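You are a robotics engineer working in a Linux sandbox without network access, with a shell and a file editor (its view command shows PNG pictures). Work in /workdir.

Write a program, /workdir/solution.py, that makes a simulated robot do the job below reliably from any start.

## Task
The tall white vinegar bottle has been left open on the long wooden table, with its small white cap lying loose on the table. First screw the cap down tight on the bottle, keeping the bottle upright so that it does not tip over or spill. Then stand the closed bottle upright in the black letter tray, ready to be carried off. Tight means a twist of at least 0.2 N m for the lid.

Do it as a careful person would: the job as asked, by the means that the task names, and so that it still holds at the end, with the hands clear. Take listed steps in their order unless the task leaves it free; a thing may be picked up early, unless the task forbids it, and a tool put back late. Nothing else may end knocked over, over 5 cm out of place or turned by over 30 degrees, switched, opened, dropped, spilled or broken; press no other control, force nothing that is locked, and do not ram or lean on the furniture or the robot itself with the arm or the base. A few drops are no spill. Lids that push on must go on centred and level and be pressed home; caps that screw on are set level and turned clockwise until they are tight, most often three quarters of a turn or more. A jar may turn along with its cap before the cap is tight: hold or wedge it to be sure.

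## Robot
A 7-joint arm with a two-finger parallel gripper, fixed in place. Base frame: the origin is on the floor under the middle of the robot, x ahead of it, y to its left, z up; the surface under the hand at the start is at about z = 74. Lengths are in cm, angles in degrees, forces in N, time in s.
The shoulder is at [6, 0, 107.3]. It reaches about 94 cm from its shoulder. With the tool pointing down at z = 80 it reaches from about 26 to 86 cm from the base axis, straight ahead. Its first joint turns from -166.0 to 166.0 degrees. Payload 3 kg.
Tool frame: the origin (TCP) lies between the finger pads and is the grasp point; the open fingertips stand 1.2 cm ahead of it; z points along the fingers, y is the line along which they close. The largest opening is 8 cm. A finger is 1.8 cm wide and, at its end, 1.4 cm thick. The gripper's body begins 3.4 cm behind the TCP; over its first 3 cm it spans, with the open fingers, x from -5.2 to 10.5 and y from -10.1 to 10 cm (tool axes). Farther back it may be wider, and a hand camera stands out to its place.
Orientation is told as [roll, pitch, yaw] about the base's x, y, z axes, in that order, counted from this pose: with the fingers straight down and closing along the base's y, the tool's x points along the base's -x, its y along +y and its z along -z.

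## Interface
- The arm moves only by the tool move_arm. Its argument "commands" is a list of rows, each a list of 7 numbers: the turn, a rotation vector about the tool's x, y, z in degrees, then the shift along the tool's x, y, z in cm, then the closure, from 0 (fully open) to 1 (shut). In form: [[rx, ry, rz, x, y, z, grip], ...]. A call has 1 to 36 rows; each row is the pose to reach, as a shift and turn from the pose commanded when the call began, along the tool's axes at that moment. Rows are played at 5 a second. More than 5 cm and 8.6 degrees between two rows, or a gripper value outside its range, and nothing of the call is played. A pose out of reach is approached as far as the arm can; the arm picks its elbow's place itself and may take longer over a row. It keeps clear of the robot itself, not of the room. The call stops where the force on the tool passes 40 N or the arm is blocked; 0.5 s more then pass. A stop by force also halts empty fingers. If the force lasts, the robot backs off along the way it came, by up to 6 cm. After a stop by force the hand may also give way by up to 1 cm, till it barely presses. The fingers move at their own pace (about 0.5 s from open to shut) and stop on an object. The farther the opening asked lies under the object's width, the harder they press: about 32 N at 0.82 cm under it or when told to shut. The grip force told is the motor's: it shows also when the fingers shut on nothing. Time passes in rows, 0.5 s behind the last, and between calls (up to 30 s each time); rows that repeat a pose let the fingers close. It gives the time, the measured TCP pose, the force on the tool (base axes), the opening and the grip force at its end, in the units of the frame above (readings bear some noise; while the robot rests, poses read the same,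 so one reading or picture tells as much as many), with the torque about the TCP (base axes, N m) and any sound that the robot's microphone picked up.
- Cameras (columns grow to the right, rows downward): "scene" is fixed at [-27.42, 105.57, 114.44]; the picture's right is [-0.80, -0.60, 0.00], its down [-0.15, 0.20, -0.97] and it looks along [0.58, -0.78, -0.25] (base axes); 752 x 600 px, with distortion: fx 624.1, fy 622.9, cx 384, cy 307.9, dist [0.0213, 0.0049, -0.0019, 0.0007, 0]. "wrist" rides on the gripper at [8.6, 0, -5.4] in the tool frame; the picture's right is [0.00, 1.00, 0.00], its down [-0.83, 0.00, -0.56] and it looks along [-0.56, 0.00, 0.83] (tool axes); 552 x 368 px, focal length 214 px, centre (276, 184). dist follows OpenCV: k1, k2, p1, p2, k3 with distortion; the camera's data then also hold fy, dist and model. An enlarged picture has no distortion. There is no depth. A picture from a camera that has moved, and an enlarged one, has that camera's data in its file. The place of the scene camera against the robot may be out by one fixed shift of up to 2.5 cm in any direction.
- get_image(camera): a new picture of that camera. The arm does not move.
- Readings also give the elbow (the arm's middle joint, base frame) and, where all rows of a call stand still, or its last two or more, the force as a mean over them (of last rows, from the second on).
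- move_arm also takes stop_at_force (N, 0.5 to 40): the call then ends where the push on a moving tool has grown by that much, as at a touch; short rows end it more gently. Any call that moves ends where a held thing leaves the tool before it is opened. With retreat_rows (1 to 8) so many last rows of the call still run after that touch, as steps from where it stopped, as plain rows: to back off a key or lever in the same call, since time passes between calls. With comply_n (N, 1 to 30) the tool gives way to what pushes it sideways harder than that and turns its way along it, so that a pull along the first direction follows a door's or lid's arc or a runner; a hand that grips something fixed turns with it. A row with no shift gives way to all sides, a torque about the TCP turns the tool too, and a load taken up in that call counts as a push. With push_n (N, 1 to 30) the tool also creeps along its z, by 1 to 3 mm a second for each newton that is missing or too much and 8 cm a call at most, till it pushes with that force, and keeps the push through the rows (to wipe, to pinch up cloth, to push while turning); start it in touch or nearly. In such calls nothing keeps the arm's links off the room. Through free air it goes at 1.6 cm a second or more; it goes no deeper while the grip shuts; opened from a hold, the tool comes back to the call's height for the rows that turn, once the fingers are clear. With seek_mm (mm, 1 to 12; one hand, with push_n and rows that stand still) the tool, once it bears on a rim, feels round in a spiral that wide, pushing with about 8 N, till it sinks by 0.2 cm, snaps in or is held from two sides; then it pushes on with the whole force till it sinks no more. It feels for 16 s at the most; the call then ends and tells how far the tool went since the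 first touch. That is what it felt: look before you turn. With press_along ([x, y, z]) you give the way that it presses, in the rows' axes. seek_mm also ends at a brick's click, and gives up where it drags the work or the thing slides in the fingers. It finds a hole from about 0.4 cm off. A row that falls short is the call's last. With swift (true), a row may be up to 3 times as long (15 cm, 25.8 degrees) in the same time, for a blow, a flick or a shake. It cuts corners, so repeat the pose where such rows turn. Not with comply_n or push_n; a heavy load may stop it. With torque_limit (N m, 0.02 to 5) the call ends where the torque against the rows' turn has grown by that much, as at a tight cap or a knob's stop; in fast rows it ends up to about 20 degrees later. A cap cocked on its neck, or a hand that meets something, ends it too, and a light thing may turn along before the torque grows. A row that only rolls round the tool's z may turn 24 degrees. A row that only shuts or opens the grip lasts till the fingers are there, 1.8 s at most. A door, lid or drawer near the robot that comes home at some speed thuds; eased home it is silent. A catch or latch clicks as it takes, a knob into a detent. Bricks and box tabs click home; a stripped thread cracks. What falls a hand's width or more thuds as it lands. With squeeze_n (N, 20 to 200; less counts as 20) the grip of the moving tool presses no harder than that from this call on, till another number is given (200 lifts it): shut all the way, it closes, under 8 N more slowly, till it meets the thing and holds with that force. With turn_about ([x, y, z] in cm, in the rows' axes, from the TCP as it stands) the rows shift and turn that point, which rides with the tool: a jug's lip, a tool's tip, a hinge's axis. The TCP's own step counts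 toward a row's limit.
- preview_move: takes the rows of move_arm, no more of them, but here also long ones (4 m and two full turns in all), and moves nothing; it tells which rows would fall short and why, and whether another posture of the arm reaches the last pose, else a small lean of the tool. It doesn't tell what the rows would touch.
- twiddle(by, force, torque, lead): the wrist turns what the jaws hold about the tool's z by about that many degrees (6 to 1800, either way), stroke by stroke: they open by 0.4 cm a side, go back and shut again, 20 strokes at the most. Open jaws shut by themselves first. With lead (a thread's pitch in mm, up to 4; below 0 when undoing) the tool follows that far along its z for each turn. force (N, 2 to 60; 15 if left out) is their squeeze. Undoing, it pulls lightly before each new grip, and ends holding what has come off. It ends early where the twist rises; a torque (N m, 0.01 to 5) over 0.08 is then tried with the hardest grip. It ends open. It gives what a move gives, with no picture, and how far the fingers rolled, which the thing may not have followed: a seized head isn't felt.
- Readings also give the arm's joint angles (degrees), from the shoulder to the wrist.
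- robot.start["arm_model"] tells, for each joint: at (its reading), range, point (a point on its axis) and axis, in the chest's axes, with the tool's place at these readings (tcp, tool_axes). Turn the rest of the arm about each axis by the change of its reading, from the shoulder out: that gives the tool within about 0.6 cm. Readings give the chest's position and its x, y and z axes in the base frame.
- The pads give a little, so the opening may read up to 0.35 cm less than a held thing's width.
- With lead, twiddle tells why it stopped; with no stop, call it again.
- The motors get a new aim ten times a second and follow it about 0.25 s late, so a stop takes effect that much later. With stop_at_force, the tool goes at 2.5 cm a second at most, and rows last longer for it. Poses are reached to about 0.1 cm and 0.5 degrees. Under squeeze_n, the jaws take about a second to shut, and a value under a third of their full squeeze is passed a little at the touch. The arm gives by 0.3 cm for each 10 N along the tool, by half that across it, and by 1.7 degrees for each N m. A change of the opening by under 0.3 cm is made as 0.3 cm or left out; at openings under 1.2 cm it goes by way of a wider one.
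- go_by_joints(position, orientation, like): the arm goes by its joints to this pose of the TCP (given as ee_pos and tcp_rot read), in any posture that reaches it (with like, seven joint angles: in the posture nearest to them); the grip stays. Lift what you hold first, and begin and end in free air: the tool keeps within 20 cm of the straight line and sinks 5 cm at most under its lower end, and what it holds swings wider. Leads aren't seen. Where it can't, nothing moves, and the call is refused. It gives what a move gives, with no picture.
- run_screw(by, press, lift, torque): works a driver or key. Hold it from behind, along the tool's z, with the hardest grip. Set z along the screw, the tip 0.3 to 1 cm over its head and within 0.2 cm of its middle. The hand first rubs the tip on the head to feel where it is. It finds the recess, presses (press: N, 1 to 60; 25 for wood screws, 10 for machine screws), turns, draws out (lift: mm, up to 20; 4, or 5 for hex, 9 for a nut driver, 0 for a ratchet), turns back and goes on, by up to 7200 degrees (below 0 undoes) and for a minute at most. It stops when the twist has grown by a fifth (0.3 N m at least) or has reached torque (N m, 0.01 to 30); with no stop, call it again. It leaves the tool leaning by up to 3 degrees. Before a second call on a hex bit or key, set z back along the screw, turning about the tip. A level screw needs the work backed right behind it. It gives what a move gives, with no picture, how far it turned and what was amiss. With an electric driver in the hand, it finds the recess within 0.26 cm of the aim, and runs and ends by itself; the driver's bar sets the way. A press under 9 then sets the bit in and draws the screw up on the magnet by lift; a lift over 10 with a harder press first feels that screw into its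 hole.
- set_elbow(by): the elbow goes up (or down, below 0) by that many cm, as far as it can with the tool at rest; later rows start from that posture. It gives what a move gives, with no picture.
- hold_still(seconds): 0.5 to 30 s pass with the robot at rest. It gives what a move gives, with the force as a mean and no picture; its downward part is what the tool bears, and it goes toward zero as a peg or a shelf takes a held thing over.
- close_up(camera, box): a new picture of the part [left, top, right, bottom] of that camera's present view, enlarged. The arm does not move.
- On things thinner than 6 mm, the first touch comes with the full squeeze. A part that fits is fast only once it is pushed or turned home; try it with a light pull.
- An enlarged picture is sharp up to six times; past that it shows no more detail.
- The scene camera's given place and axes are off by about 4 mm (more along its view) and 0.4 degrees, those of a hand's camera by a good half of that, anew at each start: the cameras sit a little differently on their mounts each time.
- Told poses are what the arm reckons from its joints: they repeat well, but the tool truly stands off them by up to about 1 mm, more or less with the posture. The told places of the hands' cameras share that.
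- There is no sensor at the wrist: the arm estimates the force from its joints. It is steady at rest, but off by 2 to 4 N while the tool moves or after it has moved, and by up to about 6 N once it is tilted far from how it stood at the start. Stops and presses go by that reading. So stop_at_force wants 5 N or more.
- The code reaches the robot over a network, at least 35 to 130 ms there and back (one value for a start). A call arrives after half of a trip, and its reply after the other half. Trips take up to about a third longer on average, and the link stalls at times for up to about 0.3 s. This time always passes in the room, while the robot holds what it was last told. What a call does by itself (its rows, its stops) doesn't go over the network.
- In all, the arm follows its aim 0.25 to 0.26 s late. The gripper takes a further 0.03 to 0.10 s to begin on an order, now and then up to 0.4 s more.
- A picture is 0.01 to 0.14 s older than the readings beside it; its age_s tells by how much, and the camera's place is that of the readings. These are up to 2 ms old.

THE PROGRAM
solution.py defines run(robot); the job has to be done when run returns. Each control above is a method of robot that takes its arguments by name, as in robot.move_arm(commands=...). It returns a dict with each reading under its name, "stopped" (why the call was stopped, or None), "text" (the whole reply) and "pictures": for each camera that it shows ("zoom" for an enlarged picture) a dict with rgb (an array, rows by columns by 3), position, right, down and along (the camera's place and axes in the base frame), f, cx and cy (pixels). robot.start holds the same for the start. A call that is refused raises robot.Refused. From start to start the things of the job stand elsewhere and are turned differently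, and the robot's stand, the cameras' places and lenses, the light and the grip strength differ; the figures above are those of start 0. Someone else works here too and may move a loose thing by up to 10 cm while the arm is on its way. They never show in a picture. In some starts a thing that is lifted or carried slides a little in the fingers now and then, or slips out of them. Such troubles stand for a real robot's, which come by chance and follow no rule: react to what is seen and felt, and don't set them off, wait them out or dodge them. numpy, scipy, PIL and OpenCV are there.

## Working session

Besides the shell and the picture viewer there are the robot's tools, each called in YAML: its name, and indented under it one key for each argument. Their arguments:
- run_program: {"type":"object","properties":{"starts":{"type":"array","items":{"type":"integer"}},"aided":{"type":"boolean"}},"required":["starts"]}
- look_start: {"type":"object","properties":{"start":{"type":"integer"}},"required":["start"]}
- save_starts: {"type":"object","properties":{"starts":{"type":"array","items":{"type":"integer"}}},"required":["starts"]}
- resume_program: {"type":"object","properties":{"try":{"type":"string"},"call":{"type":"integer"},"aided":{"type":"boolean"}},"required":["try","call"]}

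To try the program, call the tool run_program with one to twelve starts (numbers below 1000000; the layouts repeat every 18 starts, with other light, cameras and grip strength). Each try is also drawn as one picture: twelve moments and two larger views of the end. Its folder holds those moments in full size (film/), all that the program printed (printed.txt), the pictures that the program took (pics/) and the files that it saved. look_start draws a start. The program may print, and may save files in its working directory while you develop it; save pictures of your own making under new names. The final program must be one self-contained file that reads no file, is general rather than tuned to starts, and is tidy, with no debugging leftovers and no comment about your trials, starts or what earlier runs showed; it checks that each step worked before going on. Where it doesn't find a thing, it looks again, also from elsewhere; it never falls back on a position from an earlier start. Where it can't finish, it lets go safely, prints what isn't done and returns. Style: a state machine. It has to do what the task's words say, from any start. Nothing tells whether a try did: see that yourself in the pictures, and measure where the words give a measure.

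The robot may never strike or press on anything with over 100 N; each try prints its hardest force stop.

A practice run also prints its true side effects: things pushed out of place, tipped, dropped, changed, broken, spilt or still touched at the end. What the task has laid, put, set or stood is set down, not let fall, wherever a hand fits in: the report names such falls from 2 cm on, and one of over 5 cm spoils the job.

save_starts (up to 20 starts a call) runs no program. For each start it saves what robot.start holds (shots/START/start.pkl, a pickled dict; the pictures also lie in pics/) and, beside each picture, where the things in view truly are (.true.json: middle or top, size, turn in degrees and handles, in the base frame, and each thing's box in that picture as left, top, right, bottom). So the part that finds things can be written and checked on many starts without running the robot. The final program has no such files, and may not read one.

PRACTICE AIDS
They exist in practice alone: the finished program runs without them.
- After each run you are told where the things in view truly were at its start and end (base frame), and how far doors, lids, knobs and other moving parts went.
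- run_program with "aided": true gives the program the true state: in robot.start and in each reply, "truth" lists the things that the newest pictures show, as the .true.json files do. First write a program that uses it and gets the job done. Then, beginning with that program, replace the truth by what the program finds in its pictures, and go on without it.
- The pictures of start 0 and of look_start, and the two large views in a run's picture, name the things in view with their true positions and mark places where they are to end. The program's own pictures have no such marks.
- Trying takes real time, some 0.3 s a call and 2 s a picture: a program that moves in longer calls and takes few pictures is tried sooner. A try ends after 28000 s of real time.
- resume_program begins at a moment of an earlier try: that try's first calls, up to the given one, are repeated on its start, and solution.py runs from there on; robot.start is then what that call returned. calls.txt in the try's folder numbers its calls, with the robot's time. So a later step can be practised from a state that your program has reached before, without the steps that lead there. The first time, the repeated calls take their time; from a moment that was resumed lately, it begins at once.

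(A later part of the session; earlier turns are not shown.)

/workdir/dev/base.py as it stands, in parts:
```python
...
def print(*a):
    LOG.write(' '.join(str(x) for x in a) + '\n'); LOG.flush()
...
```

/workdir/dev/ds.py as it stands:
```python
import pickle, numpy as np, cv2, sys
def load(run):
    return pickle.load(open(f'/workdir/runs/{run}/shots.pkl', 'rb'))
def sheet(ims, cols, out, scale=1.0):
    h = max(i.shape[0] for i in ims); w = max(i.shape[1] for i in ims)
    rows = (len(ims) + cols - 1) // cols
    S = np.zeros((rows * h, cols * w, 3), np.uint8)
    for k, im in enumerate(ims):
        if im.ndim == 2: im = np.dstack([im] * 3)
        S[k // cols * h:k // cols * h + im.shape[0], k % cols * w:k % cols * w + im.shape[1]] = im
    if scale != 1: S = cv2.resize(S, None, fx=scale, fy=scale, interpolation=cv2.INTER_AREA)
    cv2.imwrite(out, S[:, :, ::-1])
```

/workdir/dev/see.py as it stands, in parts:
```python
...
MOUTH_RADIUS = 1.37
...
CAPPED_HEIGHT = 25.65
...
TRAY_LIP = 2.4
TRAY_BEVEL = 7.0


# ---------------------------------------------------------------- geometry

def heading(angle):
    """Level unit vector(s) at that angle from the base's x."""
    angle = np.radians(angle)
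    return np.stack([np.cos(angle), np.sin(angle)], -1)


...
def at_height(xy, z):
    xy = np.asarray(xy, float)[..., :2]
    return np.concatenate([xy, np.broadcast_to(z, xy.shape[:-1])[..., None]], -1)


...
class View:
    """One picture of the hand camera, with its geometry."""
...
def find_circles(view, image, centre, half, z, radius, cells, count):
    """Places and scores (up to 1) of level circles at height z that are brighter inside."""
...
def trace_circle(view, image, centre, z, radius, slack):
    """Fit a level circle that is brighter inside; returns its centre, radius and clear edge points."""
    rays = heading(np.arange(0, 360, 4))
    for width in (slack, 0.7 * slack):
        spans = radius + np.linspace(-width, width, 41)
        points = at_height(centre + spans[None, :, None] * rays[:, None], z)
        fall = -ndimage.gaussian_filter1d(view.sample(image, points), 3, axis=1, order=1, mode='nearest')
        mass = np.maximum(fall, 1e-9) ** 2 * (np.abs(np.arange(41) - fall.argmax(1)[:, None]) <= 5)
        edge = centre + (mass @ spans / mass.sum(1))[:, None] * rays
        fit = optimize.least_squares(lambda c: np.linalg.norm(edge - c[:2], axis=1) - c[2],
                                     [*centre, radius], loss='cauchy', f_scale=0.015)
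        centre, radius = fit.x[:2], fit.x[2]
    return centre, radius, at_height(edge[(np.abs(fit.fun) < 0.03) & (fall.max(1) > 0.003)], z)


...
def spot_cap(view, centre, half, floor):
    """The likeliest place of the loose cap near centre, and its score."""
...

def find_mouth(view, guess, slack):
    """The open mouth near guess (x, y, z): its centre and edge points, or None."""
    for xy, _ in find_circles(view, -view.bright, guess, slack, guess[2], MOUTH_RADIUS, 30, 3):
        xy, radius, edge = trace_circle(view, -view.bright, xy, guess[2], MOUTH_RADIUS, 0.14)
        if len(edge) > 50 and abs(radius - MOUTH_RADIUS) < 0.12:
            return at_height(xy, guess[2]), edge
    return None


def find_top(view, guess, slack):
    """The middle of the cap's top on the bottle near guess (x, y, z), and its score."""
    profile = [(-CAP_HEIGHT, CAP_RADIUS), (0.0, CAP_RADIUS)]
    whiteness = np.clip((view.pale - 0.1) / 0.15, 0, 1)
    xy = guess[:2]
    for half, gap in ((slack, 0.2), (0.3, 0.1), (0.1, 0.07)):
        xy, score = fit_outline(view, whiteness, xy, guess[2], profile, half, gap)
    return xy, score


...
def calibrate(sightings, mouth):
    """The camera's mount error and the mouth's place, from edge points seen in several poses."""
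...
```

```bash
cd /workdir/dev && cat > m2.py <<'EOF'
import glob, os, numpy as np, sys, pickle, time
from ds import load
exec(open('see.py').read())
np.set_printoptions(precision=2,suppress=True)
data=[]
for d in sorted(glob.glob('/workdir/runs/0*_start*')):
    run=os.path.basename(d)
    if int(run[:3])<17 or not os.path.exists(d+'/shots.pkl'): continue
    S=load(run)
    for s in S:
        if s['name']=='close_up' and s['state'] in('measure','make_room','seat_cap') and s.get('told') is not None and s['truth']:
            T={t['name']:t for t in s['truth']}
            if 'white vinegar bottle' not in T: continue
            data.append((run,s['n'],s['state'],s['pic'],s['told'],s['mount'],s['table'],s['last'],np.array(T['white vinegar bottle']['centre'][:2])))
print(len(data))
pickle.dump(data,open('mouths.pkl','wb'))
EOF
python3 m2.py; nproc; sed -n '/STATE lift_bottle/,$p' ../runs/020_start48/log.txt | cut -c1-220 | head -70
```

```text
380
2
STATE lift_bottle
  98 t=156.1 n=11  p=[26.31, 44.97, 105.62] r=[-0.2, -19.8, 66.3] F=[-1.5, 1.6, 1.0] Mz=-0.14 o=6.47 g=0.0 q7=-2.6 
  99 close_up  B[26.4, 45.0, 86.6] y-70 t0 L[26.4, 45.0, 98.8] y137 t0 T[22.0, 84.0, 77.0] y-45 t0 rel -153
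  HELP hover_over_top True
  100 t=157.4 n=3  p=[26.26, 44.83, 101.16] r=[0.3, -20.1, 66.1] F=[-0.6, 0.9, 0.9] Mz=-0.15 o=6.47 g=0.1 q7=-3.5 
  101 t=159.1 n=6  p=[26.24, 44.85, 98.45] r=[-0.2, -20.2, 66.3] F=[0.6, 2.5, 0.7] Mz=-0.1 o=6.47 g=0.1 q7=-2.5 
  102 t=160.2 n=3  p=[26.34, 44.83, 98.48] r=[-0.3, -19.7, 66.3] F=[1.1, 1.6, 1.7] Mz=-0.05 o=6.47 g=0.1 q7=-2.5 
  103 t=161.4 n=3  p=[26.25, 44.76, 98.43] r=[0.3, -20.1, 66.2] F=[-0.6, 3.1, 0.4] Mz=-0.18 o=6.47 g=0.1 q7=-3.6 
  104 t=162.5 n=3  p=[26.24, 44.77, 98.43] r=[0.0, -20.2, 66.0] F=[-1.9, 2.1, -0.3] Mz=-0.16 o=6.47 g=0.1 q7=-2.4 
  105 t=163.9 n=3  p=[26.25, 44.77, 98.43] r=[0.0, -20.2, 66.0] F=[-1.2, 1.9, 0.0] Mz=-0.13 o=3.51 g=35.3 q7=-2.4 
  106 t=166.3 n=7  p=[26.23, 44.85, 100.19] r=[0.0, -19.9, 66.0] F=[-2.1, 0.8, -1.3] Mz=-0.14 o=3.45 g=35.1 q7=-2.5 
  107 t=167.5 n=3  p=[26.24, 44.86, 100.22] r=[0.0, -19.9, 66.0] F=[-2.1, 0.8, -1.2] Mz=-0.15 o=3.45 g=34.9 q7=-2.5 
  HELP lift_weighs False
  END lift_bottle -> set_down bottle [26.27 44.81] cap [46.64 28.24] tray [21.7  84.01 44.29] table 73.88
STATE set_down
  108 t=168.9 n=13 {'stop_at_force': 6} p=[26.23, 44.9, 100.17] r=[-0.1, -20.0, 66.0] F=[-3.5, -0.4, 0.6] Mz=-0.2 o=3.45 g=34.7 q7=-2.4 stopped in row 4: the force on the tool changed by as much as was asked; the command
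  109 t=170.2 n=3  p=[26.27, 44.79, 100.16] r=[-0.1, -20.0, 66.0] F=[-1.3, -0.2, 0.8] Mz=-0.19 o=6.44 g=0.0 q7=-2.6 
  110 t=173.2 n=12 {'stop_at_force': 7} p=[26.27, 44.8, 103.68] r=[-0.1, -20.0, 66.0] F=[-0.3, 0.0, 1.0] Mz=-0.19 o=6.44 g=0.0 q7=-2.9 
  END set_down -> review bottle [26.23 44.9 ] cap [46.64 28.24] tray [21.7  84.01 44.29] table 73.88
STATE review
  111 t=174.3 n=3  p=[26.27, 44.8, 105.2] r=[-0.1, -20.0, 66.0] F=[0.1, 4.1, 3.3] Mz=-0.21 o=6.44 g=0.1 q7=-3.0 
  112 t=176.9 n=10  p=[23.03, 37.6, 123.87] r=[0.4, 20.0, 65.7] F=[-1.7, 0.0, 0.6] Mz=-0.11 o=6.44 g=0.1 q7=-1.5 
  113 get_image  B[26.2, 45.0, 86.6] y-70 t0 L[26.2, 45.0, 98.8] y138 t0 T[22.0, 84.0, 77.0] y-45 t0 rel -152
  HELP overlook {'bottle'}
  114 t=180.0 n=10  p=[16.9, 58.92, 123.73] r=[-0.3, 20.3, 79.4] F=[-0.9, 1.5, 0.2] Mz=-0.01 o=6.44 g=0.0 q7=4.0 
  115 get_image  B[26.2, 45.0, 86.6] y-70 t0 L[26.2, 45.0, 98.8] y138 t0 T[22.0, 84.0, 77.0] y-45 t0 rel -152
  HELP overlook {'tray', 'bottle'}
  END review -> tighten bottle [26.   45.02] cap [46.64 28.24] tray [21.77 84.02 44.51] table 73.88
STATE tighten
  116 t=182.0 n=3  p=[16.93, 58.95, 123.78] r=[-0.3, 20.2, 79.4] F=[-1.9, 1.3, 0.8] Mz=-0.03 o=2.32 g=0.0 q7=4.0 
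  117 t=186.3 n=19  p=[26.04, 45.13, 105.51] r=[-0.3, 0.0, 165.9] F=[-2.6, 2.4, 0.5] Mz=-0.05 o=2.32 g=0.1 q7=-101.5 
  118 close_up  B[26.2, 45.0, 86.6] y-70 t0 L[26.2, 45.0, 98.8] y138 t0 T[22.0, 84.0, 77.0] y-45 t0 rel -152
  HELP hover_over_top True
  119 t=188.6 n=8  p=[26.08, 44.95, 101.34] r=[0.2, 0.0, 165.9] F=[-0.2, 0.2, 0.4] Mz=-0.11 o=2.32 g=0.0 q7=-101.1 
  120 t=189.7 n=3  p=[26.2, 45.01, 101.36] r=[0.2, -0.1, 165.9] F=[-1.2, 1.2, 0.4] Mz=-0.16 o=2.32 g=0.1 q7=-101.1 
  121 t=191.1 n=6 {'stop_at_force': 6} p=[26.2, 45.02, 100.91] r=[0.2, 0.0, 165.9] F=[-2.9, 1.7, 1.6] Mz=-0.04 o=2.29 g=0.0 q7=-101.1 stopped in row 4: the force on the tool changed by as much as was asked; the commanded
  122 t=192.3 n=4 {'stop_at_force': 6} p=[26.2, 45.04, 100.91] r=[0.2, 0.0, 165.9] F=[-1.2, 0.9, 1.1] Mz=0.02 o=2.29 g=0.0 q7=-101.1 stopped in row 3: the force on the tool changed by as much as was asked; the commanded 
  123 t=194.2 n=7  p=[26.2, 45.03, 100.88] r=[-0.3, 0.2, 165.9] F=[0.6, -0.4, 24.6] Mz=0.02 o=2.29 g=0.0 q7=-101.0 
  124 t=195.2 n=2  p=[26.19, 45.02, 100.88] r=[-0.5, 0.2, 165.9] F=[0.9, 0.8, 30.3] Mz=0.02 o=2.29 g=0.0 q7=-100.9 
  125 t=195.9 n=1  p=[26.19, 45.02, 100.87] r=[-0.5, 0.2, 165.9] F=[0.6, 0.1, 32.6] Mz=0.01 o=2.29 g=0.1 q7=-100.9 
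  126 t=198.2 n=9  p=[26.15, 45.0, 100.86] r=[-0.5, -0.5, 121.6] F=[-1.4, 2.6, 34.1] Mz=0.23 o=2.32 g=0.1 q7=-57.1 
  127 t=199.2 n=2  p=[26.2, 45.0, 100.86] r=[-0.6, -0.5, 114.7] F=[0.1, 1.5, 33.3] Mz=0.09 o=2.32 g=0.1 q7=-50.1 
  128 t=200.1 n=2  p=[26.22, 44.96, 100.9] r=[-0.3, -0.6, 107.5] F=[-0.1, -1.6, 34.8] Mz=0.34 o=2.32 g=0.2 q7=-43.2 
  129 t=201.1 n=2  p=[26.14, 44.96, 100.86] r=[-0.2, -0.6, 100.5] F=[-1.8, 0.0, 32.4] Mz=0.17 o=2.32 g=0.0 q7=-36.2 
  130 t=202.0 n=2  p=[26.17, 44.99, 100.86] r=[-0.3, -0.6, 93.6] F=[-1.6, -2.9, 33.0] Mz=0.23 o=2.32 g=0.0 q7=-29.1 
  131 t=203.0 n=2  p=[26.15, 45.04, 100.89] r=[-0.4, -0.9, 86.9] F=[0.2, 2.2, 35.4] Mz=0.13 o=2.32 g=0.1 q7=-22.4 
  132 t=203.9 n=2  p=[26.19, 44.95, 100.88] r=[-0.1, -0.7, 79.6] F=[-1.6, -0.3, 34.9] Mz=0.27 o=2.32 g=0.1 q7=-15.4 
  133 t=204.9 n=2  p=[26.2, 45.0, 100.88] r=[0.0, -0.8, 72.9] F=[0.2, 1.5, 32.0] Mz=0.26 o=2.32 g=0.0 q7=-8.6 
  134 t=205.8 n=2  p=[26.17, 44.99, 100.87] r=[-0.1, -0.9, 65.8] F=[-1.8, 1.8, 36.1] Mz=0.32 o=2.32 g=0.2 q7=-1.3 
  135 t=206.8 n=2  p=[26.23, 44.96, 100.88] r=[0.1, -0.7, 58.7] F=[0.5, 0.9, 31.2] Mz=0.22 o=2.32 g=0.2 q7=5.5 
  136 t=207.7 n=2  p=[26.16, 44.99, 100.88] r=[0.2, -0.6, 51.6] F=[-2.2, 2.2, 30.8] Mz=0.13 o=2.32 g=0.0 q7=12.6 
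  137 t=208.7 n=2  p=[26.23, 44.97, 100.87] r=[0.2, -1.1, 44.5] F=[1.2, 2.2, 31.9] Mz=0.2 o=2.32 g=0.0 q7=19.9 
  138 t=209.6 n=2  p=[26.21, 44.96, 100.87] r=[0.2, -0.9, 37.5] F=[-0.2, 1.0, 33.4] Mz=0.18 o=2.32 g=0.0 q7=26.9 
  HELP feel_twist 0.2116666666666667
  139 t=211.3 n=6  p=[26.27, 45.09, 100.91] r=[0.1, 0.0, 37.1] F=[-2.1, 1.2, 2.3] Mz=-0.08 o=2.32 g=0.2 q7=27.2 
  140 t=212.9 n=5  p=[26.23, 45.05, 102.41] r=[0.1, 0.0, 37.1] F=[-0.2, 0.7, -0.7] Mz=-0.12 o=2.32 g=0.0 q7=26.9 
  141 t=218.8 n=27  p=[26.23, 45.06, 102.4] r=[0.2, 0.1, 166.1] F=[-1.3, 2.0, 0.1] Mz=-0.04 o=2.32 g=0.0 q7=-101.4 
  142 t=221.2 n=9  p=[26.24, 45.05, 102.39] r=[0.2, 0.1, 120.9] F=[-2.7, -0.6, -0.2] Mz=-0.14 o=2.32 g=0.1 q7=-56.7 
  143 t=222.1 n=2  p=[26.24, 45.05, 102.39] r=[0.2, 0.1, 113.9] F=[0.2, 2.0, -0.1] Mz=-0.04 o=2.32 g=0.1 q7=-49.7 
  144 t=223.1 n=2  p=[26.24, 45.04, 102.39] r=[0.2, 0.1, 106.9] F=[-1.2, 2.6, -1.0] Mz=-0.18 o=2.32 g=0.1 q7=-42.8 
  145 t=224.0 n=2  p=[26.24, 45.04, 102.38] r=[0.2, 0.1, 99.7] F=[-1.1, 2.7, 0.3] Mz=-0.22 o=2.32 g=0.1 q7=-35.7 
  146 t=225.0 n=2  p=[26.23, 45.04, 102.38] r=[0.2, 0.1, 93.1] F=[-1.8, 0.9, 1.1] Mz=-0.17 o=2.32 g=0.1 q7=-29.2 
  147 t=225.9 n=2  p=[26.22, 45.05, 102.38] r=[0.2, 0.1, 85.9] F=[0.0, 1.3, 1.3] Mz=-0.08 o=2.32 g=0.0 q7=-22.0 
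  148 t=226.9 n=2  p=[26.23, 45.04, 102.38] r=[0.2, 0.1, 78.6] F=[-1.8, 0.9, 0.6] Mz=-0.02 o=2.32 g=0.2 q7=-14.8 
  149 t=227.8 n=2  p=[26.23, 45.04, 102.38] r=[0.2, 0.1, 72.1] F=[-0.5, 2.6, 1.1] Mz=-0.07 o=2.32 g=0.1 q7=-8.4 
  150 t=228.8 n=2  p=[26.22, 45.04, 102.38] r=[0.2, 0.1, 64.9] F=[-1.8, 1.7, 1.8] Mz=-0.13 o=2.32 g=0.1 q7=-1.2 
  151 t=229.7 n=2  p=[26.22, 45.04, 102.38] r=[0.2, 0.1, 57.8] F=[-1.0, 2.6, -0.5] Mz=-0.12 o=2.32 g=0.2 q7=5.8 
  152 t=230.7 n=2  p=[26.22, 45.03, 102.39] r=[0.2, 0.1, 51.0] F=[-0.7, 3.4, 0.7] Mz=-0.24 o=2.32 g=0.1 q7=12.6 
  153 t=231.6 n=2  p=[26.23, 45.03, 102.38] r=[0.2, 0.1, 43.8] F=[0.6, 2.7, 0.7] Mz=0.03 o=2.32 g=0.1 q7=19.7 
  154 t=232.6 n=2  p=[26.22, 45.03, 102.39] r=[0.2, 0.1, 36.9] F=[-1.4, 0.5, -0.8] Mz=-0.1 o=2.32 g=0.1 q7=26.5 
```

```bash
cd /workdir/dev && sed -n '/STATE lift_bottle/,$p' ../runs/020_start51/log.txt | cut -c1-250 | head -70
```

```text
STATE lift_bottle
  112 t=186.5 n=13  p=[41.65, 41.29, 105.71] r=[0.1, -19.8, 49.1] F=[-2.5, -0.3, 0.4] Mz=0.11 o=6.49 g=0.0 q7=-2.0 
  113 close_up  B[41.7, 41.3, 86.6] y120 t0 L[41.7, 41.3, 98.8] y118 t0 T[29.9, 78.4, 77.0] y-48 t0 rel -2
  HELP hover_over_top True
  114 t=187.8 n=3  p=[41.51, 41.23, 101.42] r=[-0.1, -20.4, 49.1] F=[-1.3, -0.3, -0.3] Mz=0.05 o=6.49 g=0.1 q7=-0.8 
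  115 t=189.6 n=6  p=[41.67, 41.2, 98.67] r=[0.1, -19.7, 49.1] F=[-2.6, -0.5, 2.8] Mz=0.22 o=6.49 g=0.1 q7=-0.3 
  116 t=190.7 n=3  p=[41.56, 41.24, 98.58] r=[0.1, -19.8, 49.1] F=[-1.7, -0.9, 2.2] Mz=0.23 o=6.49 g=0.1 q7=-0.1 
  117 t=192.1 n=3  p=[41.56, 41.24, 98.58] r=[0.1, -19.8, 49.0] F=[-0.9, -0.5, 1.9] Mz=0.19 o=3.54 g=38.4 q7=0.0 
  118 t=194.1 n=7  p=[41.59, 41.23, 100.58] r=[-0.1, -19.8, 49.1] F=[-2.1, -2.2, -11.2] Mz=-0.01 o=3.54 g=37.8 q7=-0.6 
  119 t=195.2 n=3  p=[41.59, 41.22, 100.55] r=[-0.1, -19.8, 49.1] F=[-2.3, -2.3, -11.4] Mz=-0.02 o=3.54 g=38.5 q7=-0.6 
  HELP lift_weighs True
  120 get_image  B[41.7, 41.4, 88.6] y120 t0 L[41.7, 41.3, 100.8] y119 t0 T[29.9, 78.4, 77.0] y-48 t0 rel -1
  HELP carries_well True slide 0.05
  END lift_bottle -> carry bottle [41.59 41.21] cap [50.24 24.75] tray [30.02 78.45 40.72] table 74.08
STATE carry
  HELP way_to_tray [(array([26.91, 48.33]), 2.0), (array([26.91, 48.33]), 4.0), (array([17.26, 59.55]), 4.0), (array([29.86, 76.33]), 4.0)]
  121 t=197.7 n=18 {'stop_at_force': 6} p=[39.15, 42.48, 101.11] r=[-0.4, -20.5, 52.7] F=[-2.1, -3.2, 3.5] Mz=0.0 o=4.0 g=0.9 q7=-2.0 stopped in row 6: the force on the tool changed by as much as was asked; the commanded pose now lies on the ro
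  122 get_image  B[39.9, 42.5, 86.7] y122 t1 L[39.9, 42.7, 98.9] y121 t1 T[29.9, 78.4, 77.0] y-48 t0 rel -1
  HELP carries_well True slide -0.75
  END carry -> set_down bottle [41.59 41.21] cap [50.24 24.75] tray [30.02 78.45 40.72] table 74.08
STATE set_down
  123 t=199.0 n=15 {'stop_at_force': 6} p=[39.16, 42.49, 101.37] r=[0.0, -20.3, 52.6] F=[0.2, -0.5, -1.5] Mz=0.1 o=0.0 g=29.1 q7=-2.7 stopped in row 2: the force on the tool changed by as much as was asked; the commanded pose now lies on the ro
STATE recover
  124 t=200.6 n=3  p=[39.04, 42.44, 101.36] r=[0.0, -20.2, 52.9] F=[-0.3, 0.1, -1.1] Mz=0.04 o=6.44 g=0.0 q7=-3.2 
  125 t=203.6 n=12 {'stop_at_force': 7} p=[39.03, 42.44, 104.81] r=[0.0, -20.2, 52.9] F=[-1.0, -2.7, -3.4] Mz=-0.11 o=6.44 g=0.1 q7=-4.0 
  END recover -> review bottle [39.16 42.49] cap [50.24 24.75] tray [30.02 78.45 40.72] table 74.08
STATE review
  126 t=206.2 n=10  p=[34.31, 36.16, 124.17] r=[-0.1, 20.1, 51.9] F=[-1.2, 0.0, 1.2] Mz=-0.01 o=6.44 g=0.1 q7=-0.7 
  127 get_image  B[39.8, 42.5, 86.6] y122 t0 L[39.8, 42.5, 98.8] y121 t0 T[29.9, 78.4, 77.0] y-48 t0 rel -1
  HELP overlook {'tray', 'bottle'}
  END review -> lift_bottle bottle [39.91 42.66] cap [50.24 24.75] tray [30.31 78.67 41.71] table 74.08
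STATE lift_bottle
  128 t=209.5 n=10  p=[39.86, 42.69, 105.63] r=[0.3, -20.0, 51.5] F=[-1.5, -1.0, -0.5] Mz=0.11 o=6.44 g=0.0 q7=-3.0 
  129 close_up  B[39.8, 42.5, 86.6] y122 t0 L[39.8, 42.5, 98.8] y121 t0 T[29.9, 78.4, 77.0] y-48 t0 rel -1
  HELP hover_over_top True
  130 t=210.8 n=3  p=[39.7, 42.36, 101.49] r=[0.2, -20.0, 51.6] F=[-2.0, -0.8, -1.0] Mz=0.12 o=6.44 g=0.0 q7=-2.4 
  131 t=212.6 n=6  p=[39.66, 42.39, 98.65] r=[-0.2, -20.2, 51.7] F=[-1.9, 0.9, 0.7] Mz=0.05 o=6.44 g=0.1 q7=-0.2 
  132 t=213.9 n=3  p=[39.66, 42.39, 98.65] r=[-0.1, -20.2, 51.6] F=[-1.3, 0.4, 1.0] Mz=0.01 o=3.54 g=37.9 q7=-0.4 
  133 t=215.9 n=7  p=[39.69, 42.36, 100.58] r=[-0.2, -19.9, 51.7] F=[-4.1, 0.1, -9.6] Mz=-0.22 o=3.54 g=38.2 q7=-1.4 
  134 t=217.1 n=3  p=[39.7, 42.36, 100.59] r=[-0.2, -19.9, 51.7] F=[-4.1, 0.1, -9.6] Mz=-0.23 o=3.54 g=37.5 q7=-1.4 
  HELP lift_weighs True
  135 get_image  B[39.8, 42.5, 88.6] y123 t0 L[39.8, 42.5, 100.8] y121 t0 T[29.9, 78.4, 77.0] y-48 t0 rel -2
  HELP carries_well True slide 0.10
  END lift_bottle -> carry bottle [39.68 42.34] cap [50.24 24.75] tray [30.31 78.67 41.71] table 74.08
STATE carry
  HELP way_to_tray [(array([27.73, 48.5 ]), 2.0), (array([27.73, 48.5 ]), 4.0), (array([17.88, 59.55]), 4.0), (array([29.82, 76.22]), 4.0)]
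  136 t=223.7 n=15 {'stop_at_force': 6} p=[27.72, 48.53, 100.72] r=[0.0, -20.0, 65.7] F=[-1.3, -1.1, -9.7] Mz=-0.07 o=3.54 g=37.9 q7=-3.0 
  137 get_image  B[27.8, 48.7, 88.7] y137 t0 L[27.8, 48.7, 100.9] y135 t0 T[29.9, 78.4, 77.0] y-48 t0 rel -2
  HELP carries_well True slide 0.05
  138 t=225.5 n=3 {'stop_at_force': 6} p=[27.68, 48.48, 102.72] r=[0.0, -20.0, 65.7] F=[-3.0, -1.4, -10.1] Mz=-0.05 o=3.54 g=37.8 q7=-3.9 
  139 get_image  B[27.7, 48.7, 90.7] y137 t0 L[27.7, 48.7, 102.9] y135 t0 T[29.9, 78.4, 77.0] y-48 t0 rel -2
  HELP carries_well True slide 0.05
  140 t=232.7 n=16 {'stop_at_force': 6} p=[17.94, 59.5, 102.65] r=[-0.1, -19.9, 78.8] F=[-1.4, -1.3, -9.2] Mz=0.08 o=3.52 g=37.9 q7=3.7 
  141 get_image  B[17.9, 59.7, 90.6] y151 t0 L[17.9, 59.7, 102.8] y149 t0 T[29.9, 78.4, 77.0] y-48 t0 rel -2
  HELP carries_well True slide 0.10
  142 t=242.3 n=22 {'stop_at_force': 6} p=[29.67, 76.3, 102.7] r=[-0.1, -19.8, 72.9] F=[-2.3, -4.0, -9.8] Mz=0.08 o=3.52 g=38.0 q7=8.6 
  143 get_image  B[29.7, 76.5, 90.6] y145 t0 L[29.7, 76.5, 102.9] y144 t0 T[29.9, 78.4, 77.0] y-48 t0 rel -1
  HELP carries_well True slide 0.10
  END carry -> set_down bottle [39.68 42.34] cap [50.24 24.75] tray [30.31 78.67 41.71] table 74.08
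STATE set_down
  144 t=246.8 n=22 {'stop_at_force': 6} p=[29.68, 76.3, 99.11] r=[-0.1, -19.8, 72.9] F=[-1.8, -1.7, -7.5] Mz=0.04 o=3.52 g=38.2 q7=9.3 stopped in row 18: the force on the tool changed by as much as was asked; the commanded pose now lies on the r
  145 t=248.0 n=7 {'stop_at_force': 6} p=[29.66, 76.29, 99.11] r=[-0.2, -19.8, 73.0] F=[-2.6, -1.3, -6.7] Mz=0.03 o=3.52 g=37.9 q7=9.4 stopped in row 3: the force on the tool changed by as much as was asked; the commanded pose now lies on the ro
  146 t=249.5 n=3  p=[29.66, 76.29, 99.11] r=[-0.2, -19.8, 73.0] F=[-2.6, -1.5, -1.8] Mz=0.02 o=6.51 g=0.1 q7=9.3 
  147 t=252.4 n=12 {'stop_at_force': 7} p=[29.62, 76.3, 102.57] r=[-0.2, -19.8, 73.0] F=[-2.6, -0.8, -3.5] Mz=-0.12 o=6.51 g=0.0 q7=8.6 
  END set_down -> review bottle [29.66 76.29] cap [50.24 24.75] tray [30.31 78.67 41.71] table 74.08
STATE review
  148 t=253.6 n=3  p=[29.7, 76.29, 105.41] r=[0.3, -19.7, 72.8] F=[-1.5, -1.4, -1.2] Mz=0.12 o=6.51 g=0.1 q7=7.8 
  149 t=256.6 n=12  p=[23.66, 57.21, 123.94] r=[0.0, 19.7, 72.5] F=[-2.4, 0.7, 0.8] Mz=0.25 o=6.51 g=0.1 q7=5.7 
  150 get_image  B[29.6, 76.5, 87.0] y146 t0 L[29.6, 76.5, 99.2] y144 t0 T[29.9, 78.4, 77.0] y-48 t0 rel -2
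  HELP overlook {'tray', 'bottle'}
```

```bash
cd /workdir/dev && cat > m3.py <<'EOF'
import numpy as np, sys, pickle, time
exec(open('see.py').read())
np.set_printoptions(precision=2,suppress=True,linewidth=200)
data=pickle.load(open('mouths.pkl','rb'))
def cands(view, guess, slack, radii, count):
    out=[]
    for r0 in radii:
        for xy, sc in find_circles(view, -view.bright, guess, slack, guess[2], r0, 30, count):
            xy, radius, edge = trace_circle(view, -view.bright, xy, guess[2], r0, 0.14)
            out.append((xy,radius,len(edge),sc,r0))
    return out
res=[]
t=time.time()
for run,n,state,pic,told,mount,table,last,b in data:
    v=View(pic,told,mount); g=at_height(last['ee_pos'],table+25.3)
    res.append((run,n,state,b,g,cands(v,g,1.5,(1.27,1.32,1.37,1.42,1.47),3)))
print(time.time()-t)
pickle.dump(res,open('mres.pkl','wb'))
EOF
python3 m3.py; cat > m4.py <<'EOF'
import numpy as np, pickle
np.set_printoptions(precision=2,suppress=True,linewidth=200)
res=pickle.load(open('mres.pkl','rb'))
ns=[];rs=[]
for run,n,state,b,g,c in res:
    c=sorted(c,key=lambda x:-x[2])
    if not c: print(run,n,'none'); continue
    best=c[0]
    others=[x for x in c if np.linalg.norm(x[0]-best[0])>0.06 or abs(x[1]-best[1])>0.05]
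    o=others[0] if others else (np.zeros(2),0,0,0,0)
    ns.append((best[2],o[2],best[1],np.linalg.norm(best[0]-b),state!='measure'))
    if best[2]<62 or o[2]>50 or abs(best[1]-1.37)>0.07 or np.linalg.norm(best[0]-b)>(0.7 if state=='measure' else 0.2):
        print(run,n,state,'best',best[0]-b,round(best[1],2),best[2],round(best[3],2),'| other',o[0]-b,round(o[1],2),o[2])
ns=np.array(ns)
print(np.percentile(ns,[0,1,5,50,95,99,100],axis=0))
EOF
python3 m4.py
```

```text
54.234997272491455
017_start2 8 measure best [-0.24 -0.  ] 1.37 90 0.73 | other [-0.91 -0.47] 1.31 53
017_start2 10 measure best [-0.25  0.01] 1.37 90 0.68 | other [-0.21  0.05] 1.42 57
017_start2 12 measure best [-0.05 -0.16] 1.37 75 0.72 | other [ 0.05 -0.15] 1.45 52
017_start2 14 measure best [-0.01 -0.23] 1.36 72 0.72 | other [-0.07 -0.14] 1.45 61
017_start2 23 make_room best [-0.03  0.09] 1.37 89 0.72 | other [-0.76 -0.5 ] 1.3 54
017_start2 52 seat_cap best [0.01 0.02] 1.37 90 0.87 | other [0.81 0.68] 1.34 57
017_start3 36 seat_cap best [ 0.02 -0.03] 1.36 90 0.8 | other [0.84 0.55] 1.33 60
017_start4 18 measure best [-0.2   0.04] 1.35 69 0.76 | other [-0.27  0.1 ] 1.43 53
017_start4 20 measure best [-0.28  0.21] 1.39 77 0.9 | other [-0.37  0.25] 1.46 67
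017_start4 63 seat_cap best [-0.01  0.04] 1.37 89 0.83 | other [0.91 0.72] 1.46 51
018_start18 30 seat_cap best [ 0.05 -0.01] 1.37 90 0.88 | other [0.57 0.85] 1.34 57
018_start19 6 measure best [-0.05 -0.26] 1.37 80 0.63 | other [-0.   -0.21] 1.42 73
018_start19 30 seat_cap best [0.01 0.05] 1.39 90 0.84 | other [0.83 0.67] 1.35 53
018_start20 4 measure best [-0.12  0.07] 1.36 79 0.71 | other [-0.77 -0.39] 1.31 53
018_start20 6 measure best [-0.11  0.05] 1.36 86 0.66 | other [-1.02 -0.63] 1.25 52
018_start20 10 measure best [-0.02 -0.11] 1.35 71 0.75 | other [-0.09 -0.03] 1.45 60
018_start20 19 make_room best [0.08 0.06] 1.36 78 0.72 | other [-0.73 -0.6 ] 1.36 52
018_start20 21 make_room best [0.08 0.06] 1.39 69 0.91 | other [-0.78 -0.57] 1.28 51
018_start20 48 seat_cap best [ 0.06 -0.05] 1.36 89 0.79 | other [0.86 0.61] 1.33 54
018_start20 50 seat_cap best [ 0.1  -0.02] 1.36 89 0.75 | other [0.92 0.65] 1.48 51
018_start21 10 measure best [-0.13 -0.03] 1.39 70 0.9 | other [-0.65 -0.71] 1.3 54
018_start21 16 measure best [ 0.04 -0.23] 1.34 73 0.76 | other [-0.04 -0.18] 1.43 61
018_start21 36 seat_cap best [0.07 0.  ] 1.37 90 0.87 | other [0.88 0.61] 1.34 59
018_start22 14 measure best [-0.23 -0.27] 1.35 78 0.73 | other [-0.32 -0.26] 1.41 58
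018_start22 16 measure best [-0.3  -0.23] 1.33 75 0.52 | other [-0.39 -0.18] 1.42 64
018_start22 54 seat_cap best [-0.02  0.03] 1.37 90 0.8 | other [0.75 0.66] 1.34 60
018_start23 19 make_room best [0.   0.06] 1.38 90 0.74 | other [-0.77 -0.05] 1.31 52
018_start24 14 measure best [ 0.02 -0.12] 1.38 85 0.67 | other [-0.86 -0.76] 1.31 56
018_start24 18 measure best [ 0.13 -0.08] 1.39 74 0.81 | other [ 0.06 -0.  ] 1.48 71
018_start24 27 make_room best [-0.   -0.01] 1.38 88 0.72 | other [-0.84 -0.64] 1.37 59
018_start24 29 make_room best [-0.01 -0.04] 1.37 88 0.68 | other [-0.76 -0.6 ] 1.35 52
018_start24 58 seat_cap best [ 0.01 -0.02] 1.38 90 0.86 | other [0.83 0.57] 1.34 58
018_start24 60 seat_cap best [ 0.03 -0.02] 1.38 88 0.63 | other [0.97 0.68] 1.41 54
018_start25 20 measure best [-0.18 -0.29] 1.31 84 0.87 | other [-0.22 -0.19] 1.4 62
018_start25 22 measure best [-0.19 -0.22] 1.3 78 0.89 | other [-0.18 -0.16] 1.35 66
018_start25 24 measure best [ 0.24 -0.1 ] 1.31 88 0.88 | other [ 0.14 -0.11] 1.4 66
018_start25 65 seat_cap best [-0.01  0.01] 1.37 90 0.8 | other [ 0.89 -0.19] 1.31 54
018_start26 53 seat_cap best [0.09 0.01] 1.37 90 0.87 | other [0.88 0.64] 1.34 56
018_start27 30 seat_cap best [0.02 0.04] 1.38 89 0.84 | other [0.68 0.85] 1.35 53
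018_start28 4 measure best [-0.1   0.17] 1.38 89 0.72 | other [-0.81 -0.2 ] 1.32 51
018_start28 8 measure best [-0.16 -0.1 ] 1.39 78 0.91 | other [-0.14 -0.17] 1.33 51
018_start28 10 measure best [-0.14 -0.16] 1.39 73 0.76 | other [-0.2  -0.09] 1.48 57
018_start28 23 make_room best [ 0.06 -0.02] 1.38 84 0.81 | other [-0.62 -0.38] 1.33 54
018_start29 10 measure best [-0.06 -0.06] 1.33 82 0.73 | other [-0.16 -0.  ] 1.43 62
018_start29 30 seat_cap best [-0.1   0.01] 1.35 90 0.81 | other [0.73 0.52] 1.33 51
019_start30 10 measure best [-0.18 -0.46] 1.37 74 0.88 | other [-0.24 -0.47] 1.43 62
019_start30 14 measure best [ 0.47 -0.4 ] 1.31 73 0.88 | other [ 0.38 -0.36] 1.4 69
019_start30 35 seat_cap best [ 0.   -0.04] 1.37 86 0.86 | other [0.67 0.69] 1.35 52
019_start31 31 seat_cap best [0.15 0.06] 1.37 90 0.88 | other [0.73 0.88] 1.35 57
019_start32 14 measure best [-0.08  0.04] 1.38 68 0.43 | other [-0.1  0.1] 1.43 61
019_start32 29 make_room best [ 0.01 -0.06] 1.36 76 0.68 | other [-0.77 -0.79] 1.37 51
019_start32 62 seat_cap best [0.02 0.01] 1.36 89 0.89 | other [0.84 0.59] 1.33 60
019_start33 12 measure best [-0.08  0.28] 1.36 90 0.68 | other [0.01 0.25] 1.45 56
019_start33 18 measure best [-0.2  -0.21] 1.37 90 0.85 | other [-0.23 -0.11] 1.45 54
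019_start33 27 make_room best [-0.09  0.03] 1.38 90 0.67 | other [-0.04  0.07] 1.42 60
019_start34 37 seat_cap best [-0.06  0.02] 1.39 80 0.81 | other [0.61 0.65] 1.47 51
019_start35 14 measure best [0.1 0. ] 1.38 90 0.69 | other [0.13 0.11] 1.47 54
019_start35 18 measure best [0.05 0.06] 1.4 68 0.75 | other [-0.02  0.13] 1.49 54
019_start35 29 make_room best [ 0.07 -0.01] 1.37 87 0.85 | other [0.1  0.09] 1.46 55
019_start35 31 make_room best [0.06 0.01] 1.37 90 0.64 | other [0.08 0.11] 1.47 58
019_start35 60 seat_cap best [ 0.08 -0.06] 1.37 90 0.87 | other [0.95 0.5 ] 1.33 52
019_start36 31 seat_cap best [-0.04  0.  ] 1.37 90 0.78 | other [0.48 0.87] 1.34 51
019_start37 8 measure best [-0.12 -0.13] 1.46 76 0.89 | other [ 0.8  -0.97] 1.44 37
019_start37 30 seat_cap best [-0.03 -0.01] 1.38 90 0.82 | other [0.77 0.62] 1.35 57
019_start38 10 measure best [-0.32  0.05] 1.34 90 0.8 | other [-1.19 -0.6 ] 1.28 52
019_start38 14 measure best [-0.22 -0.29] 1.33 76 0.81 | other [-0.29 -0.2 ] 1.45 54
019_start38 25 make_room best [-0.07  0.01] 1.36 90 0.7 | other [-0.8  -0.58] 1.36 51
019_start38 58 seat_cap best [ 0.04 -0.1 ] 1.37 89 0.88 | other [0.78 0.56] 1.34 58
019_start39 12 measure best [0.14 0.06] 1.45 74 0.87 | other [ 0.07 -0.04] 1.35 46
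019_start39 37 seat_cap best [0.01 0.04] 1.38 87 0.85 | other [0.84 0.62] 1.34 61
019_start40 10 measure best [-0.22  0.37] 1.45 71 0.46 | other [-0.14  0.31] 1.36 68
019_start40 67 seat_cap best [ 0.07 -0.03] 1.38 78 0.85 | other [0.89 0.59] 1.35 53
020_start34 16 measure best [-0.19 -0.03] 1.39 72 0.36 | other [-0.29 -0.02] 1.48 64
020_start34 37 seat_cap best [-0.13 -0.02] 1.36 85 0.87 | other [0.65 0.64] 1.33 52
020_start42 8 measure best [0.1  0.18] 1.37 83 0.72 | other [-0.59 -0.27] 1.32 53
020_start42 14 measure best [-0.07  0.18] 1.37 76 0.68 | other [-0.14  0.25] 1.46 68
020_start42 23 make_room best [0.02 0.08] 1.37 70 0.86 | other [-0.83 -0.57] 1.37 55
020_start42 54 seat_cap best [ 0.04 -0.05] 1.37 85 0.2 | other [0.89 0.53] 1.34 52
020_start43 12 measure best [ 0.02 -0.08] 1.33 74 0.81 | other [-0.01  0.02] 1.41 66
020_start43 14 measure best [0.   0.07] 1.34 78 0.76 | other [-0.01  0.14] 1.39 66
020_start43 16 measure best [-0.    0.01] 1.33 83 0.83 | other [-0.05 -0.07] 1.4 56
020_start43 23 make_room best [-0.01 -0.02] 1.37 85 0.75 | other [-0.86 -0.43] 1.31 57
020_start44 8 measure best [0.21 0.01] 1.33 72 0.82 | other [0.3  0.02] 1.41 51
020_start44 16 measure best [0.25 0.03] 1.33 72 0.82 | other [0.35 0.02] 1.41 56
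020_start44 24 measure best [0.21 0.02] 1.33 69 0.81 | other [0.31 0.02] 1.41 58
020_start44 40 measure best [0.27 0.02] 1.36 74 0.41 | other [ 0.33 -0.01] 1.41 55
020_start44 48 measure best [0.22 0.  ] 1.33 75 0.82 | other [ 0.32 -0.01] 1.41 57
020_start44 56 measure best [ 0.25 -0.  ] 1.33 71 0.83 | other [ 0.34 -0.02] 1.41 58
020_start44 64 measure best [ 0.22 -0.01] 1.33 77 0.83 | other [ 0.32 -0.03] 1.41 54
020_start45 22 measure best [ 0.26 -0.17] 1.29 76 0.91 | other [ 1.42 -0.87] 1.37 31
020_start45 48 measure best [ 0.26 -0.17] 1.29 77 0.91 | other [ 1.41 -0.78] 1.45 27
020_start45 56 measure best [ 0.34 -0.2 ] 1.32 78 0.88 | other [ 1.29 -0.78] 1.32 54
020_start45 58 measure best [ 0.26 -0.17] 1.29 79 0.91 | other [ 0.35 -0.4 ] 1.52 33
020_start45 68 measure best [ 0.29 -0.18] 1.29 75 0.91 | other [ 0.34 -0.39] 1.49 30
020_start45 92 measure best [ 0.34 -0.23] 1.31 79 0.89 | other [ 1.2 -0.8] 1.42 52
020_start45 110 measure best [ 0.3  -0.19] 1.29 76 0.91 | other [ 0.35 -0.67] 1.31 30
020_start46 10 measure best [0.15 0.05] 1.37 76 0.65 | other [0.15 0.12] 1.43 74
020_start46 23 make_room best [0.05 0.01] 1.36 87 0.75 | other [-0.77 -0.44] 1.3 63
020_start46 48 make_room best [0.05 0.03] 1.36 76 0.75 | other [-0.8  -0.43] 1.3 55
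020_start47 12 measure best [-0.04  0.16] 1.39 70 0.88 | other [-0.71 -0.7 ] 1.26 51
020_start47 16 measure best [-0.2   0.07] 1.37 75 0.88 | other [-0.14  0.08] 1.32 53
020_start47 37 seat_cap best [-0.03 -0.02] 1.37 79 0.87 | other [0.82 0.52] 1.33 58
020_start48 10 measure best [0.01 0.13] 1.45 74 0.86 | other [-0.03  0.07] 1.39 65
020_start48 36 seat_cap best [ 0.03 -0.03] 1.38 87 0.85 | other [0.7  0.74] 1.34 55
020_start49 35 seat_cap best [0.04 0.03] 1.37 84 0.83 | other [0.09 0.08] 1.32 51
020_start50 61 seat_cap best [0.08 0.07] 1.38 90 0.84 | other [0.88 0.69] 1.35 59
020_start51 10 measure best [-0.28 -0.23] 1.35 81 0.74 | other [-0.28 -0.17] 1.39 57
020_start51 12 measure best [ 0.14 -0.37] 1.35 90 0.76 | other [ 0.03 -0.38] 1.44 55
020_start51 19 make_room best [ 0.01 -0.  ] 1.37 90 0.73 | other [0.07 0.  ] 1.42 66
020_start51 52 seat_cap best [ 0.02 -0.08] 1.37 90 0.88 | other [0.9  0.45] 1.33 52
[[63.    0.    1.29  0.01  0.  ]
 [68.79 27.    1.29  0.01  0.  ]
 [70.   35.95  1.31  0.03  0.  ]
 [80.   46.    1.37  0.15  0.  ]
 [90.   61.05  1.41  0.41  1.  ]
 [90.   68.21  1.44  0.53  1.  ]
 [90.   74.    1.46  0.64  1.  ]]
```

```bash
cd /workdir/dev && sed -i 's/(1.27,1.32,1.37,1.42,1.47),3/1.37+0.04*np.arange(-3,4),2/' m3.py && python3 m3.py && cat > m4.py <<'EOF'
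import numpy as np, pickle
np.set_printoptions(precision=2,suppress=True,linewidth=200)
res=pickle.load(open('mres.pkl','rb'))
ns=[];rs=[]
key=lambda x:x[2]/90+x[3]
for run,n,state,b,g,c in res:
    c=sorted(c,key=lambda x:-key(x))
    if not c: print(run,n,'none'); continue
    best=c[0]
    others=[x for x in c if np.linalg.norm(x[0]-best[0])>0.06 or abs(x[1]-best[1])>0.05]
    far=[x for x in c if np.linalg.norm(x[0]-best[0])>0.3]
    o=others[0] if others else (np.zeros(2),0,0,0,0)
    f=far[0] if far else (np.zeros(2),0,0,0,0)
    ns.append((key(best),key(o),key(f),key(best)-key(o),best[2],best[3],best[1],np.linalg.norm(best[0]-b)))
    if key(best)<1.4 or key(best)-key(o)<0.15 or abs(best[1]-1.37)>0.07 or np.linalg.norm(best[0]-b)>(0.7 if state=='measure' else 0.2):
        print(run,n,state,'best',best[0]-b,round(best[1],2),best[2],round(best[3],2),'| other',o[0]-b,round(o[1],2),o[2],round(o[3],2))
ns=np.array(ns)
print(np.percentile(ns,[0,1,5,50,95,99,100],axis=0))
EOF
python3 m4.py
```

```text
58.599525690078735
018_start19 4 measure best [ 0.02 -0.24] 1.42 71 0.92 | other [-0.03 -0.28] 1.37 87 0.66
018_start22 27 make_room best [-0.03  0.03] 1.4 69 0.92 | other [-0.09 -0.01] 1.35 85 0.63
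019_start37 4 measure best [-0.23  0.01] 1.45 67 0.91 | other [-0.32 -0.08] 1.35 48 0.62
019_start37 6 measure best [-0.15  0.08] 1.47 76 0.89 | other [-0.22  0.01] 1.39 44 0.59
019_start37 8 measure best [-0.12 -0.13] 1.46 77 0.89 | other [-0.03 -0.23] 1.34 30 0.67
019_start39 12 measure best [0.14 0.06] 1.45 74 0.9 | other [0.09 0.01] 1.4 90 0.63
019_start39 14 measure best [0.01 0.13] 1.44 76 0.91 | other [ 0.12 -0.04] 1.26 38 0.68
020_start45 22 measure best [ 0.26 -0.17] 1.29 76 0.9 | other [ 1.42 -0.78] 1.45 36 0.4
020_start45 48 measure best [ 0.26 -0.17] 1.29 77 0.9 | other [ 1.43 -0.74] 1.49 29 0.4
020_start45 58 measure best [ 0.26 -0.17] 1.29 79 0.89 | other [ 0.34 -0.4 ] 1.52 32 0.37
020_start45 68 measure best [ 0.29 -0.18] 1.29 75 0.9 | other [ 0.89 -1.14] 1.49 30 0.38
020_start45 110 measure best [ 0.3  -0.19] 1.29 76 0.89 | other [ 0.39 -0.44] 1.53 36 0.36
020_start48 10 measure best [0.01 0.13] 1.45 73 0.91 | other [0.06 0.19] 1.39 44 0.49
[[ 1.6   0.    0.    0.08 61.    0.66  1.29  0.01]
 [ 1.61  0.66  0.53  0.34 63.79  0.83  1.29  0.01]
 [ 1.65  0.85  0.68  0.47 68.    0.89  1.31  0.03]
 [ 1.76  1.07  0.99  0.71 77.    0.91  1.37  0.15]
 [ 1.92  1.31  1.17  0.95 90.    0.93  1.42  0.41]
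 [ 1.93  1.4   1.22  1.15 90.    0.93  1.45  0.53]
 [ 1.94  1.63  1.25  1.9  90.    0.94  1.47  0.64]]
```

```bash
cd /workdir/dev && cp see.py see_v2.py && python3 - <<'EOF'
s=open('see.py').read()
old=s[s.index('def find_mouth'):s.index('def find_top')]
new='''def find_mouth(view, guess, slack):
    """The open mouth near guess (x, y, z): its centre and edge points, or None.

    Several sizes are tried, since an error in the camera's place changes how large the mouth looks.
    """
    best, found = 1.4, None
    for size in MOUTH_RADIUS + 0.04 * np.arange(-3, 4):
        for xy, score in find_circles(view, -view.bright, guess, slack, guess[2], size, 30, 2):
            xy, _, edge = trace_circle(view, -view.bright, xy, guess[2], size, 0.14)
            score += len(edge) / EDGE_POINTS
            if score > best:
                best, found = score, (at_height(xy, guess[2]), edge)
    return found


'''
s=s.replace(old,new)
s=s.replace("rays = heading(np.arange(0, 360, 4))","rays = heading(np.linspace(0, 360, EDGE_POINTS, endpoint=False))")
s=s.replace("TRAY_BEVEL = 7.0\n","TRAY_BEVEL = 7.0\n\n# How many points are sought along a circle's edge.\nEDGE_POINTS = 90\n")
open('see.py','w').write(s)
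EOF
cat > m5.py <<'EOF'
import numpy as np, sys, pickle, time, collections
exec(open(sys.argv[1]).read())
np.set_printoptions(precision=2,suppress=True,linewidth=200)
data=pickle.load(open('mouths.pkl','rb'))
by=collections.defaultdict(list)
for d in data: by[d[0]].append(d)
errs=[]
for run,ds in by.items():
    ms=[d for d in ds if d[2]=='measure']
    if len(ms)<5: continue
    # take the last five consecutive
    ms=ms[-5:]
    if ms[-1][1]-ms[0][1]!=8: print(run,'not consecutive'); continue
    sight=[]
    mouth=at_height(ms[0][7]['ee_pos'],99.3)
    for _,n,state,pic,told,mount,table,last,b in ms:
        v=View(pic,told,mount); f=find_mouth(v,mouth,1.5)
        if f is None: print(run,n,'miss'); break
        sight.append((v,f[1]))
    else:
        fit=calibrate(sight,mouth)
        if fit is None: print(run,'nofit'); continue
        mt,mo=fit
        e=[]
        for _,n,state,pic,told,mount,table,last,b2 in [d for d in ds if d[2]=='seat_cap'][-1:]:
            v=View(pic,told,mt); f=find_mouth(v,at_height(last['ee_pos'],mo[2]),1.5)
            e=np.linalg.norm(f[0][:2]-b2) if f else 9
            errs.append((np.linalg.norm(mo[:2]-b),mo[2]-99.3,e))
print(len(errs)); print(np.percentile(errs,[0,5,50,95,100],axis=0), np.sqrt(np.mean(np.square(errs),0))*10)
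EOF
python3 m5.py see_v2.py & python3 m5.py see.py > new.txt; wait; cat new.txt
```

```text
020_start44 not consecutive
020_start45 not consecutive
37
[[ 0.01 -0.17  0.01]
 [ 0.02 -0.15  0.01]
 [ 0.05 -0.    0.05]
 [ 0.09  0.15  0.1 ]
 [ 0.14  0.2   0.17]] [0.58 0.94 0.61]
020_start44 not consecutive
020_start45 not consecutive
37
[[ 0.01 -0.17  0.01]
 [ 0.02 -0.15  0.02]
 [ 0.05  0.01  0.05]
 [ 0.09  0.13  0.1 ]
 [ 0.13  0.2   0.16]] [0.57 0.92 0.6 ]
```

```bash
cd /workdir/dev && cat > m6.py <<'EOF'
import glob, os, numpy as np, sys, pickle, time
from ds import load
exec(open('see.py').read())
np.set_printoptions(precision=2,suppress=True,linewidth=200)
caps=[];tops=[]
for d in sorted(glob.glob('/workdir/runs/0*_start*')):
    run=os.path.basename(d)
    if int(run[:3])<17 or not os.path.exists(d+'/shots.pkl'): continue
    S=load(run); k=0
    for s in S:
        if s['name']!='close_up' or s.get('told') is None or not s['truth']: continue
        T={t['name']:t for t in s['truth']}
        if 'lid' not in T: continue
        L=np.array(T['lid']['centre'][:2]); v=View(s['pic'],s['told'],s['mount'])
        if s['state']=='pick_cap':
            z=s['last']['ee_pos'][2]; slack=12 if z>100 else 2 if z>87 else 1
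            p,sc=spot_cap(v,L+0.2,slack,s['table']); e=np.linalg.norm(p-L) if p is not None else 9
            caps.append((sc,e))
            if sc<0.8 or e>0.4: print('cap',run,s['n'],slack,round(sc,2),round(e,2))
        elif s['state'] in('tighten','lift_bottle'):
            top=at_height(s['last']['ee_pos'],s['table']+CAPPED_HEIGHT)
            p,sc=find_top(v,top,1.8); e=np.linalg.norm(p-L)
            tops.append((sc,e))
            if sc<0.6 or e>0.25: print('top',run,s['n'],s['state'],round(sc,2),round(e,2))
print(np.percentile(caps,[0,5,50,95,100],axis=0).T);print(np.percentile(tops,[0,5,50,95,100],axis=0).T)
EOF
python3 m6.py
```

```text
top 019_start30 217 lift_bottle 0.95 0.26
top 019_start33 163 lift_bottle 0.92 0.33
top 019_start34 96 lift_bottle 0.92 0.29
top 019_start38 129 lift_bottle 0.96 0.27
[[0.94 0.95 0.96 0.96 0.97]
 [0.14 0.14 0.18 0.22 0.22]]
[[0.88 0.91 0.95 0.99 0.99]
 [0.   0.03 0.13 0.22 0.33]]
```

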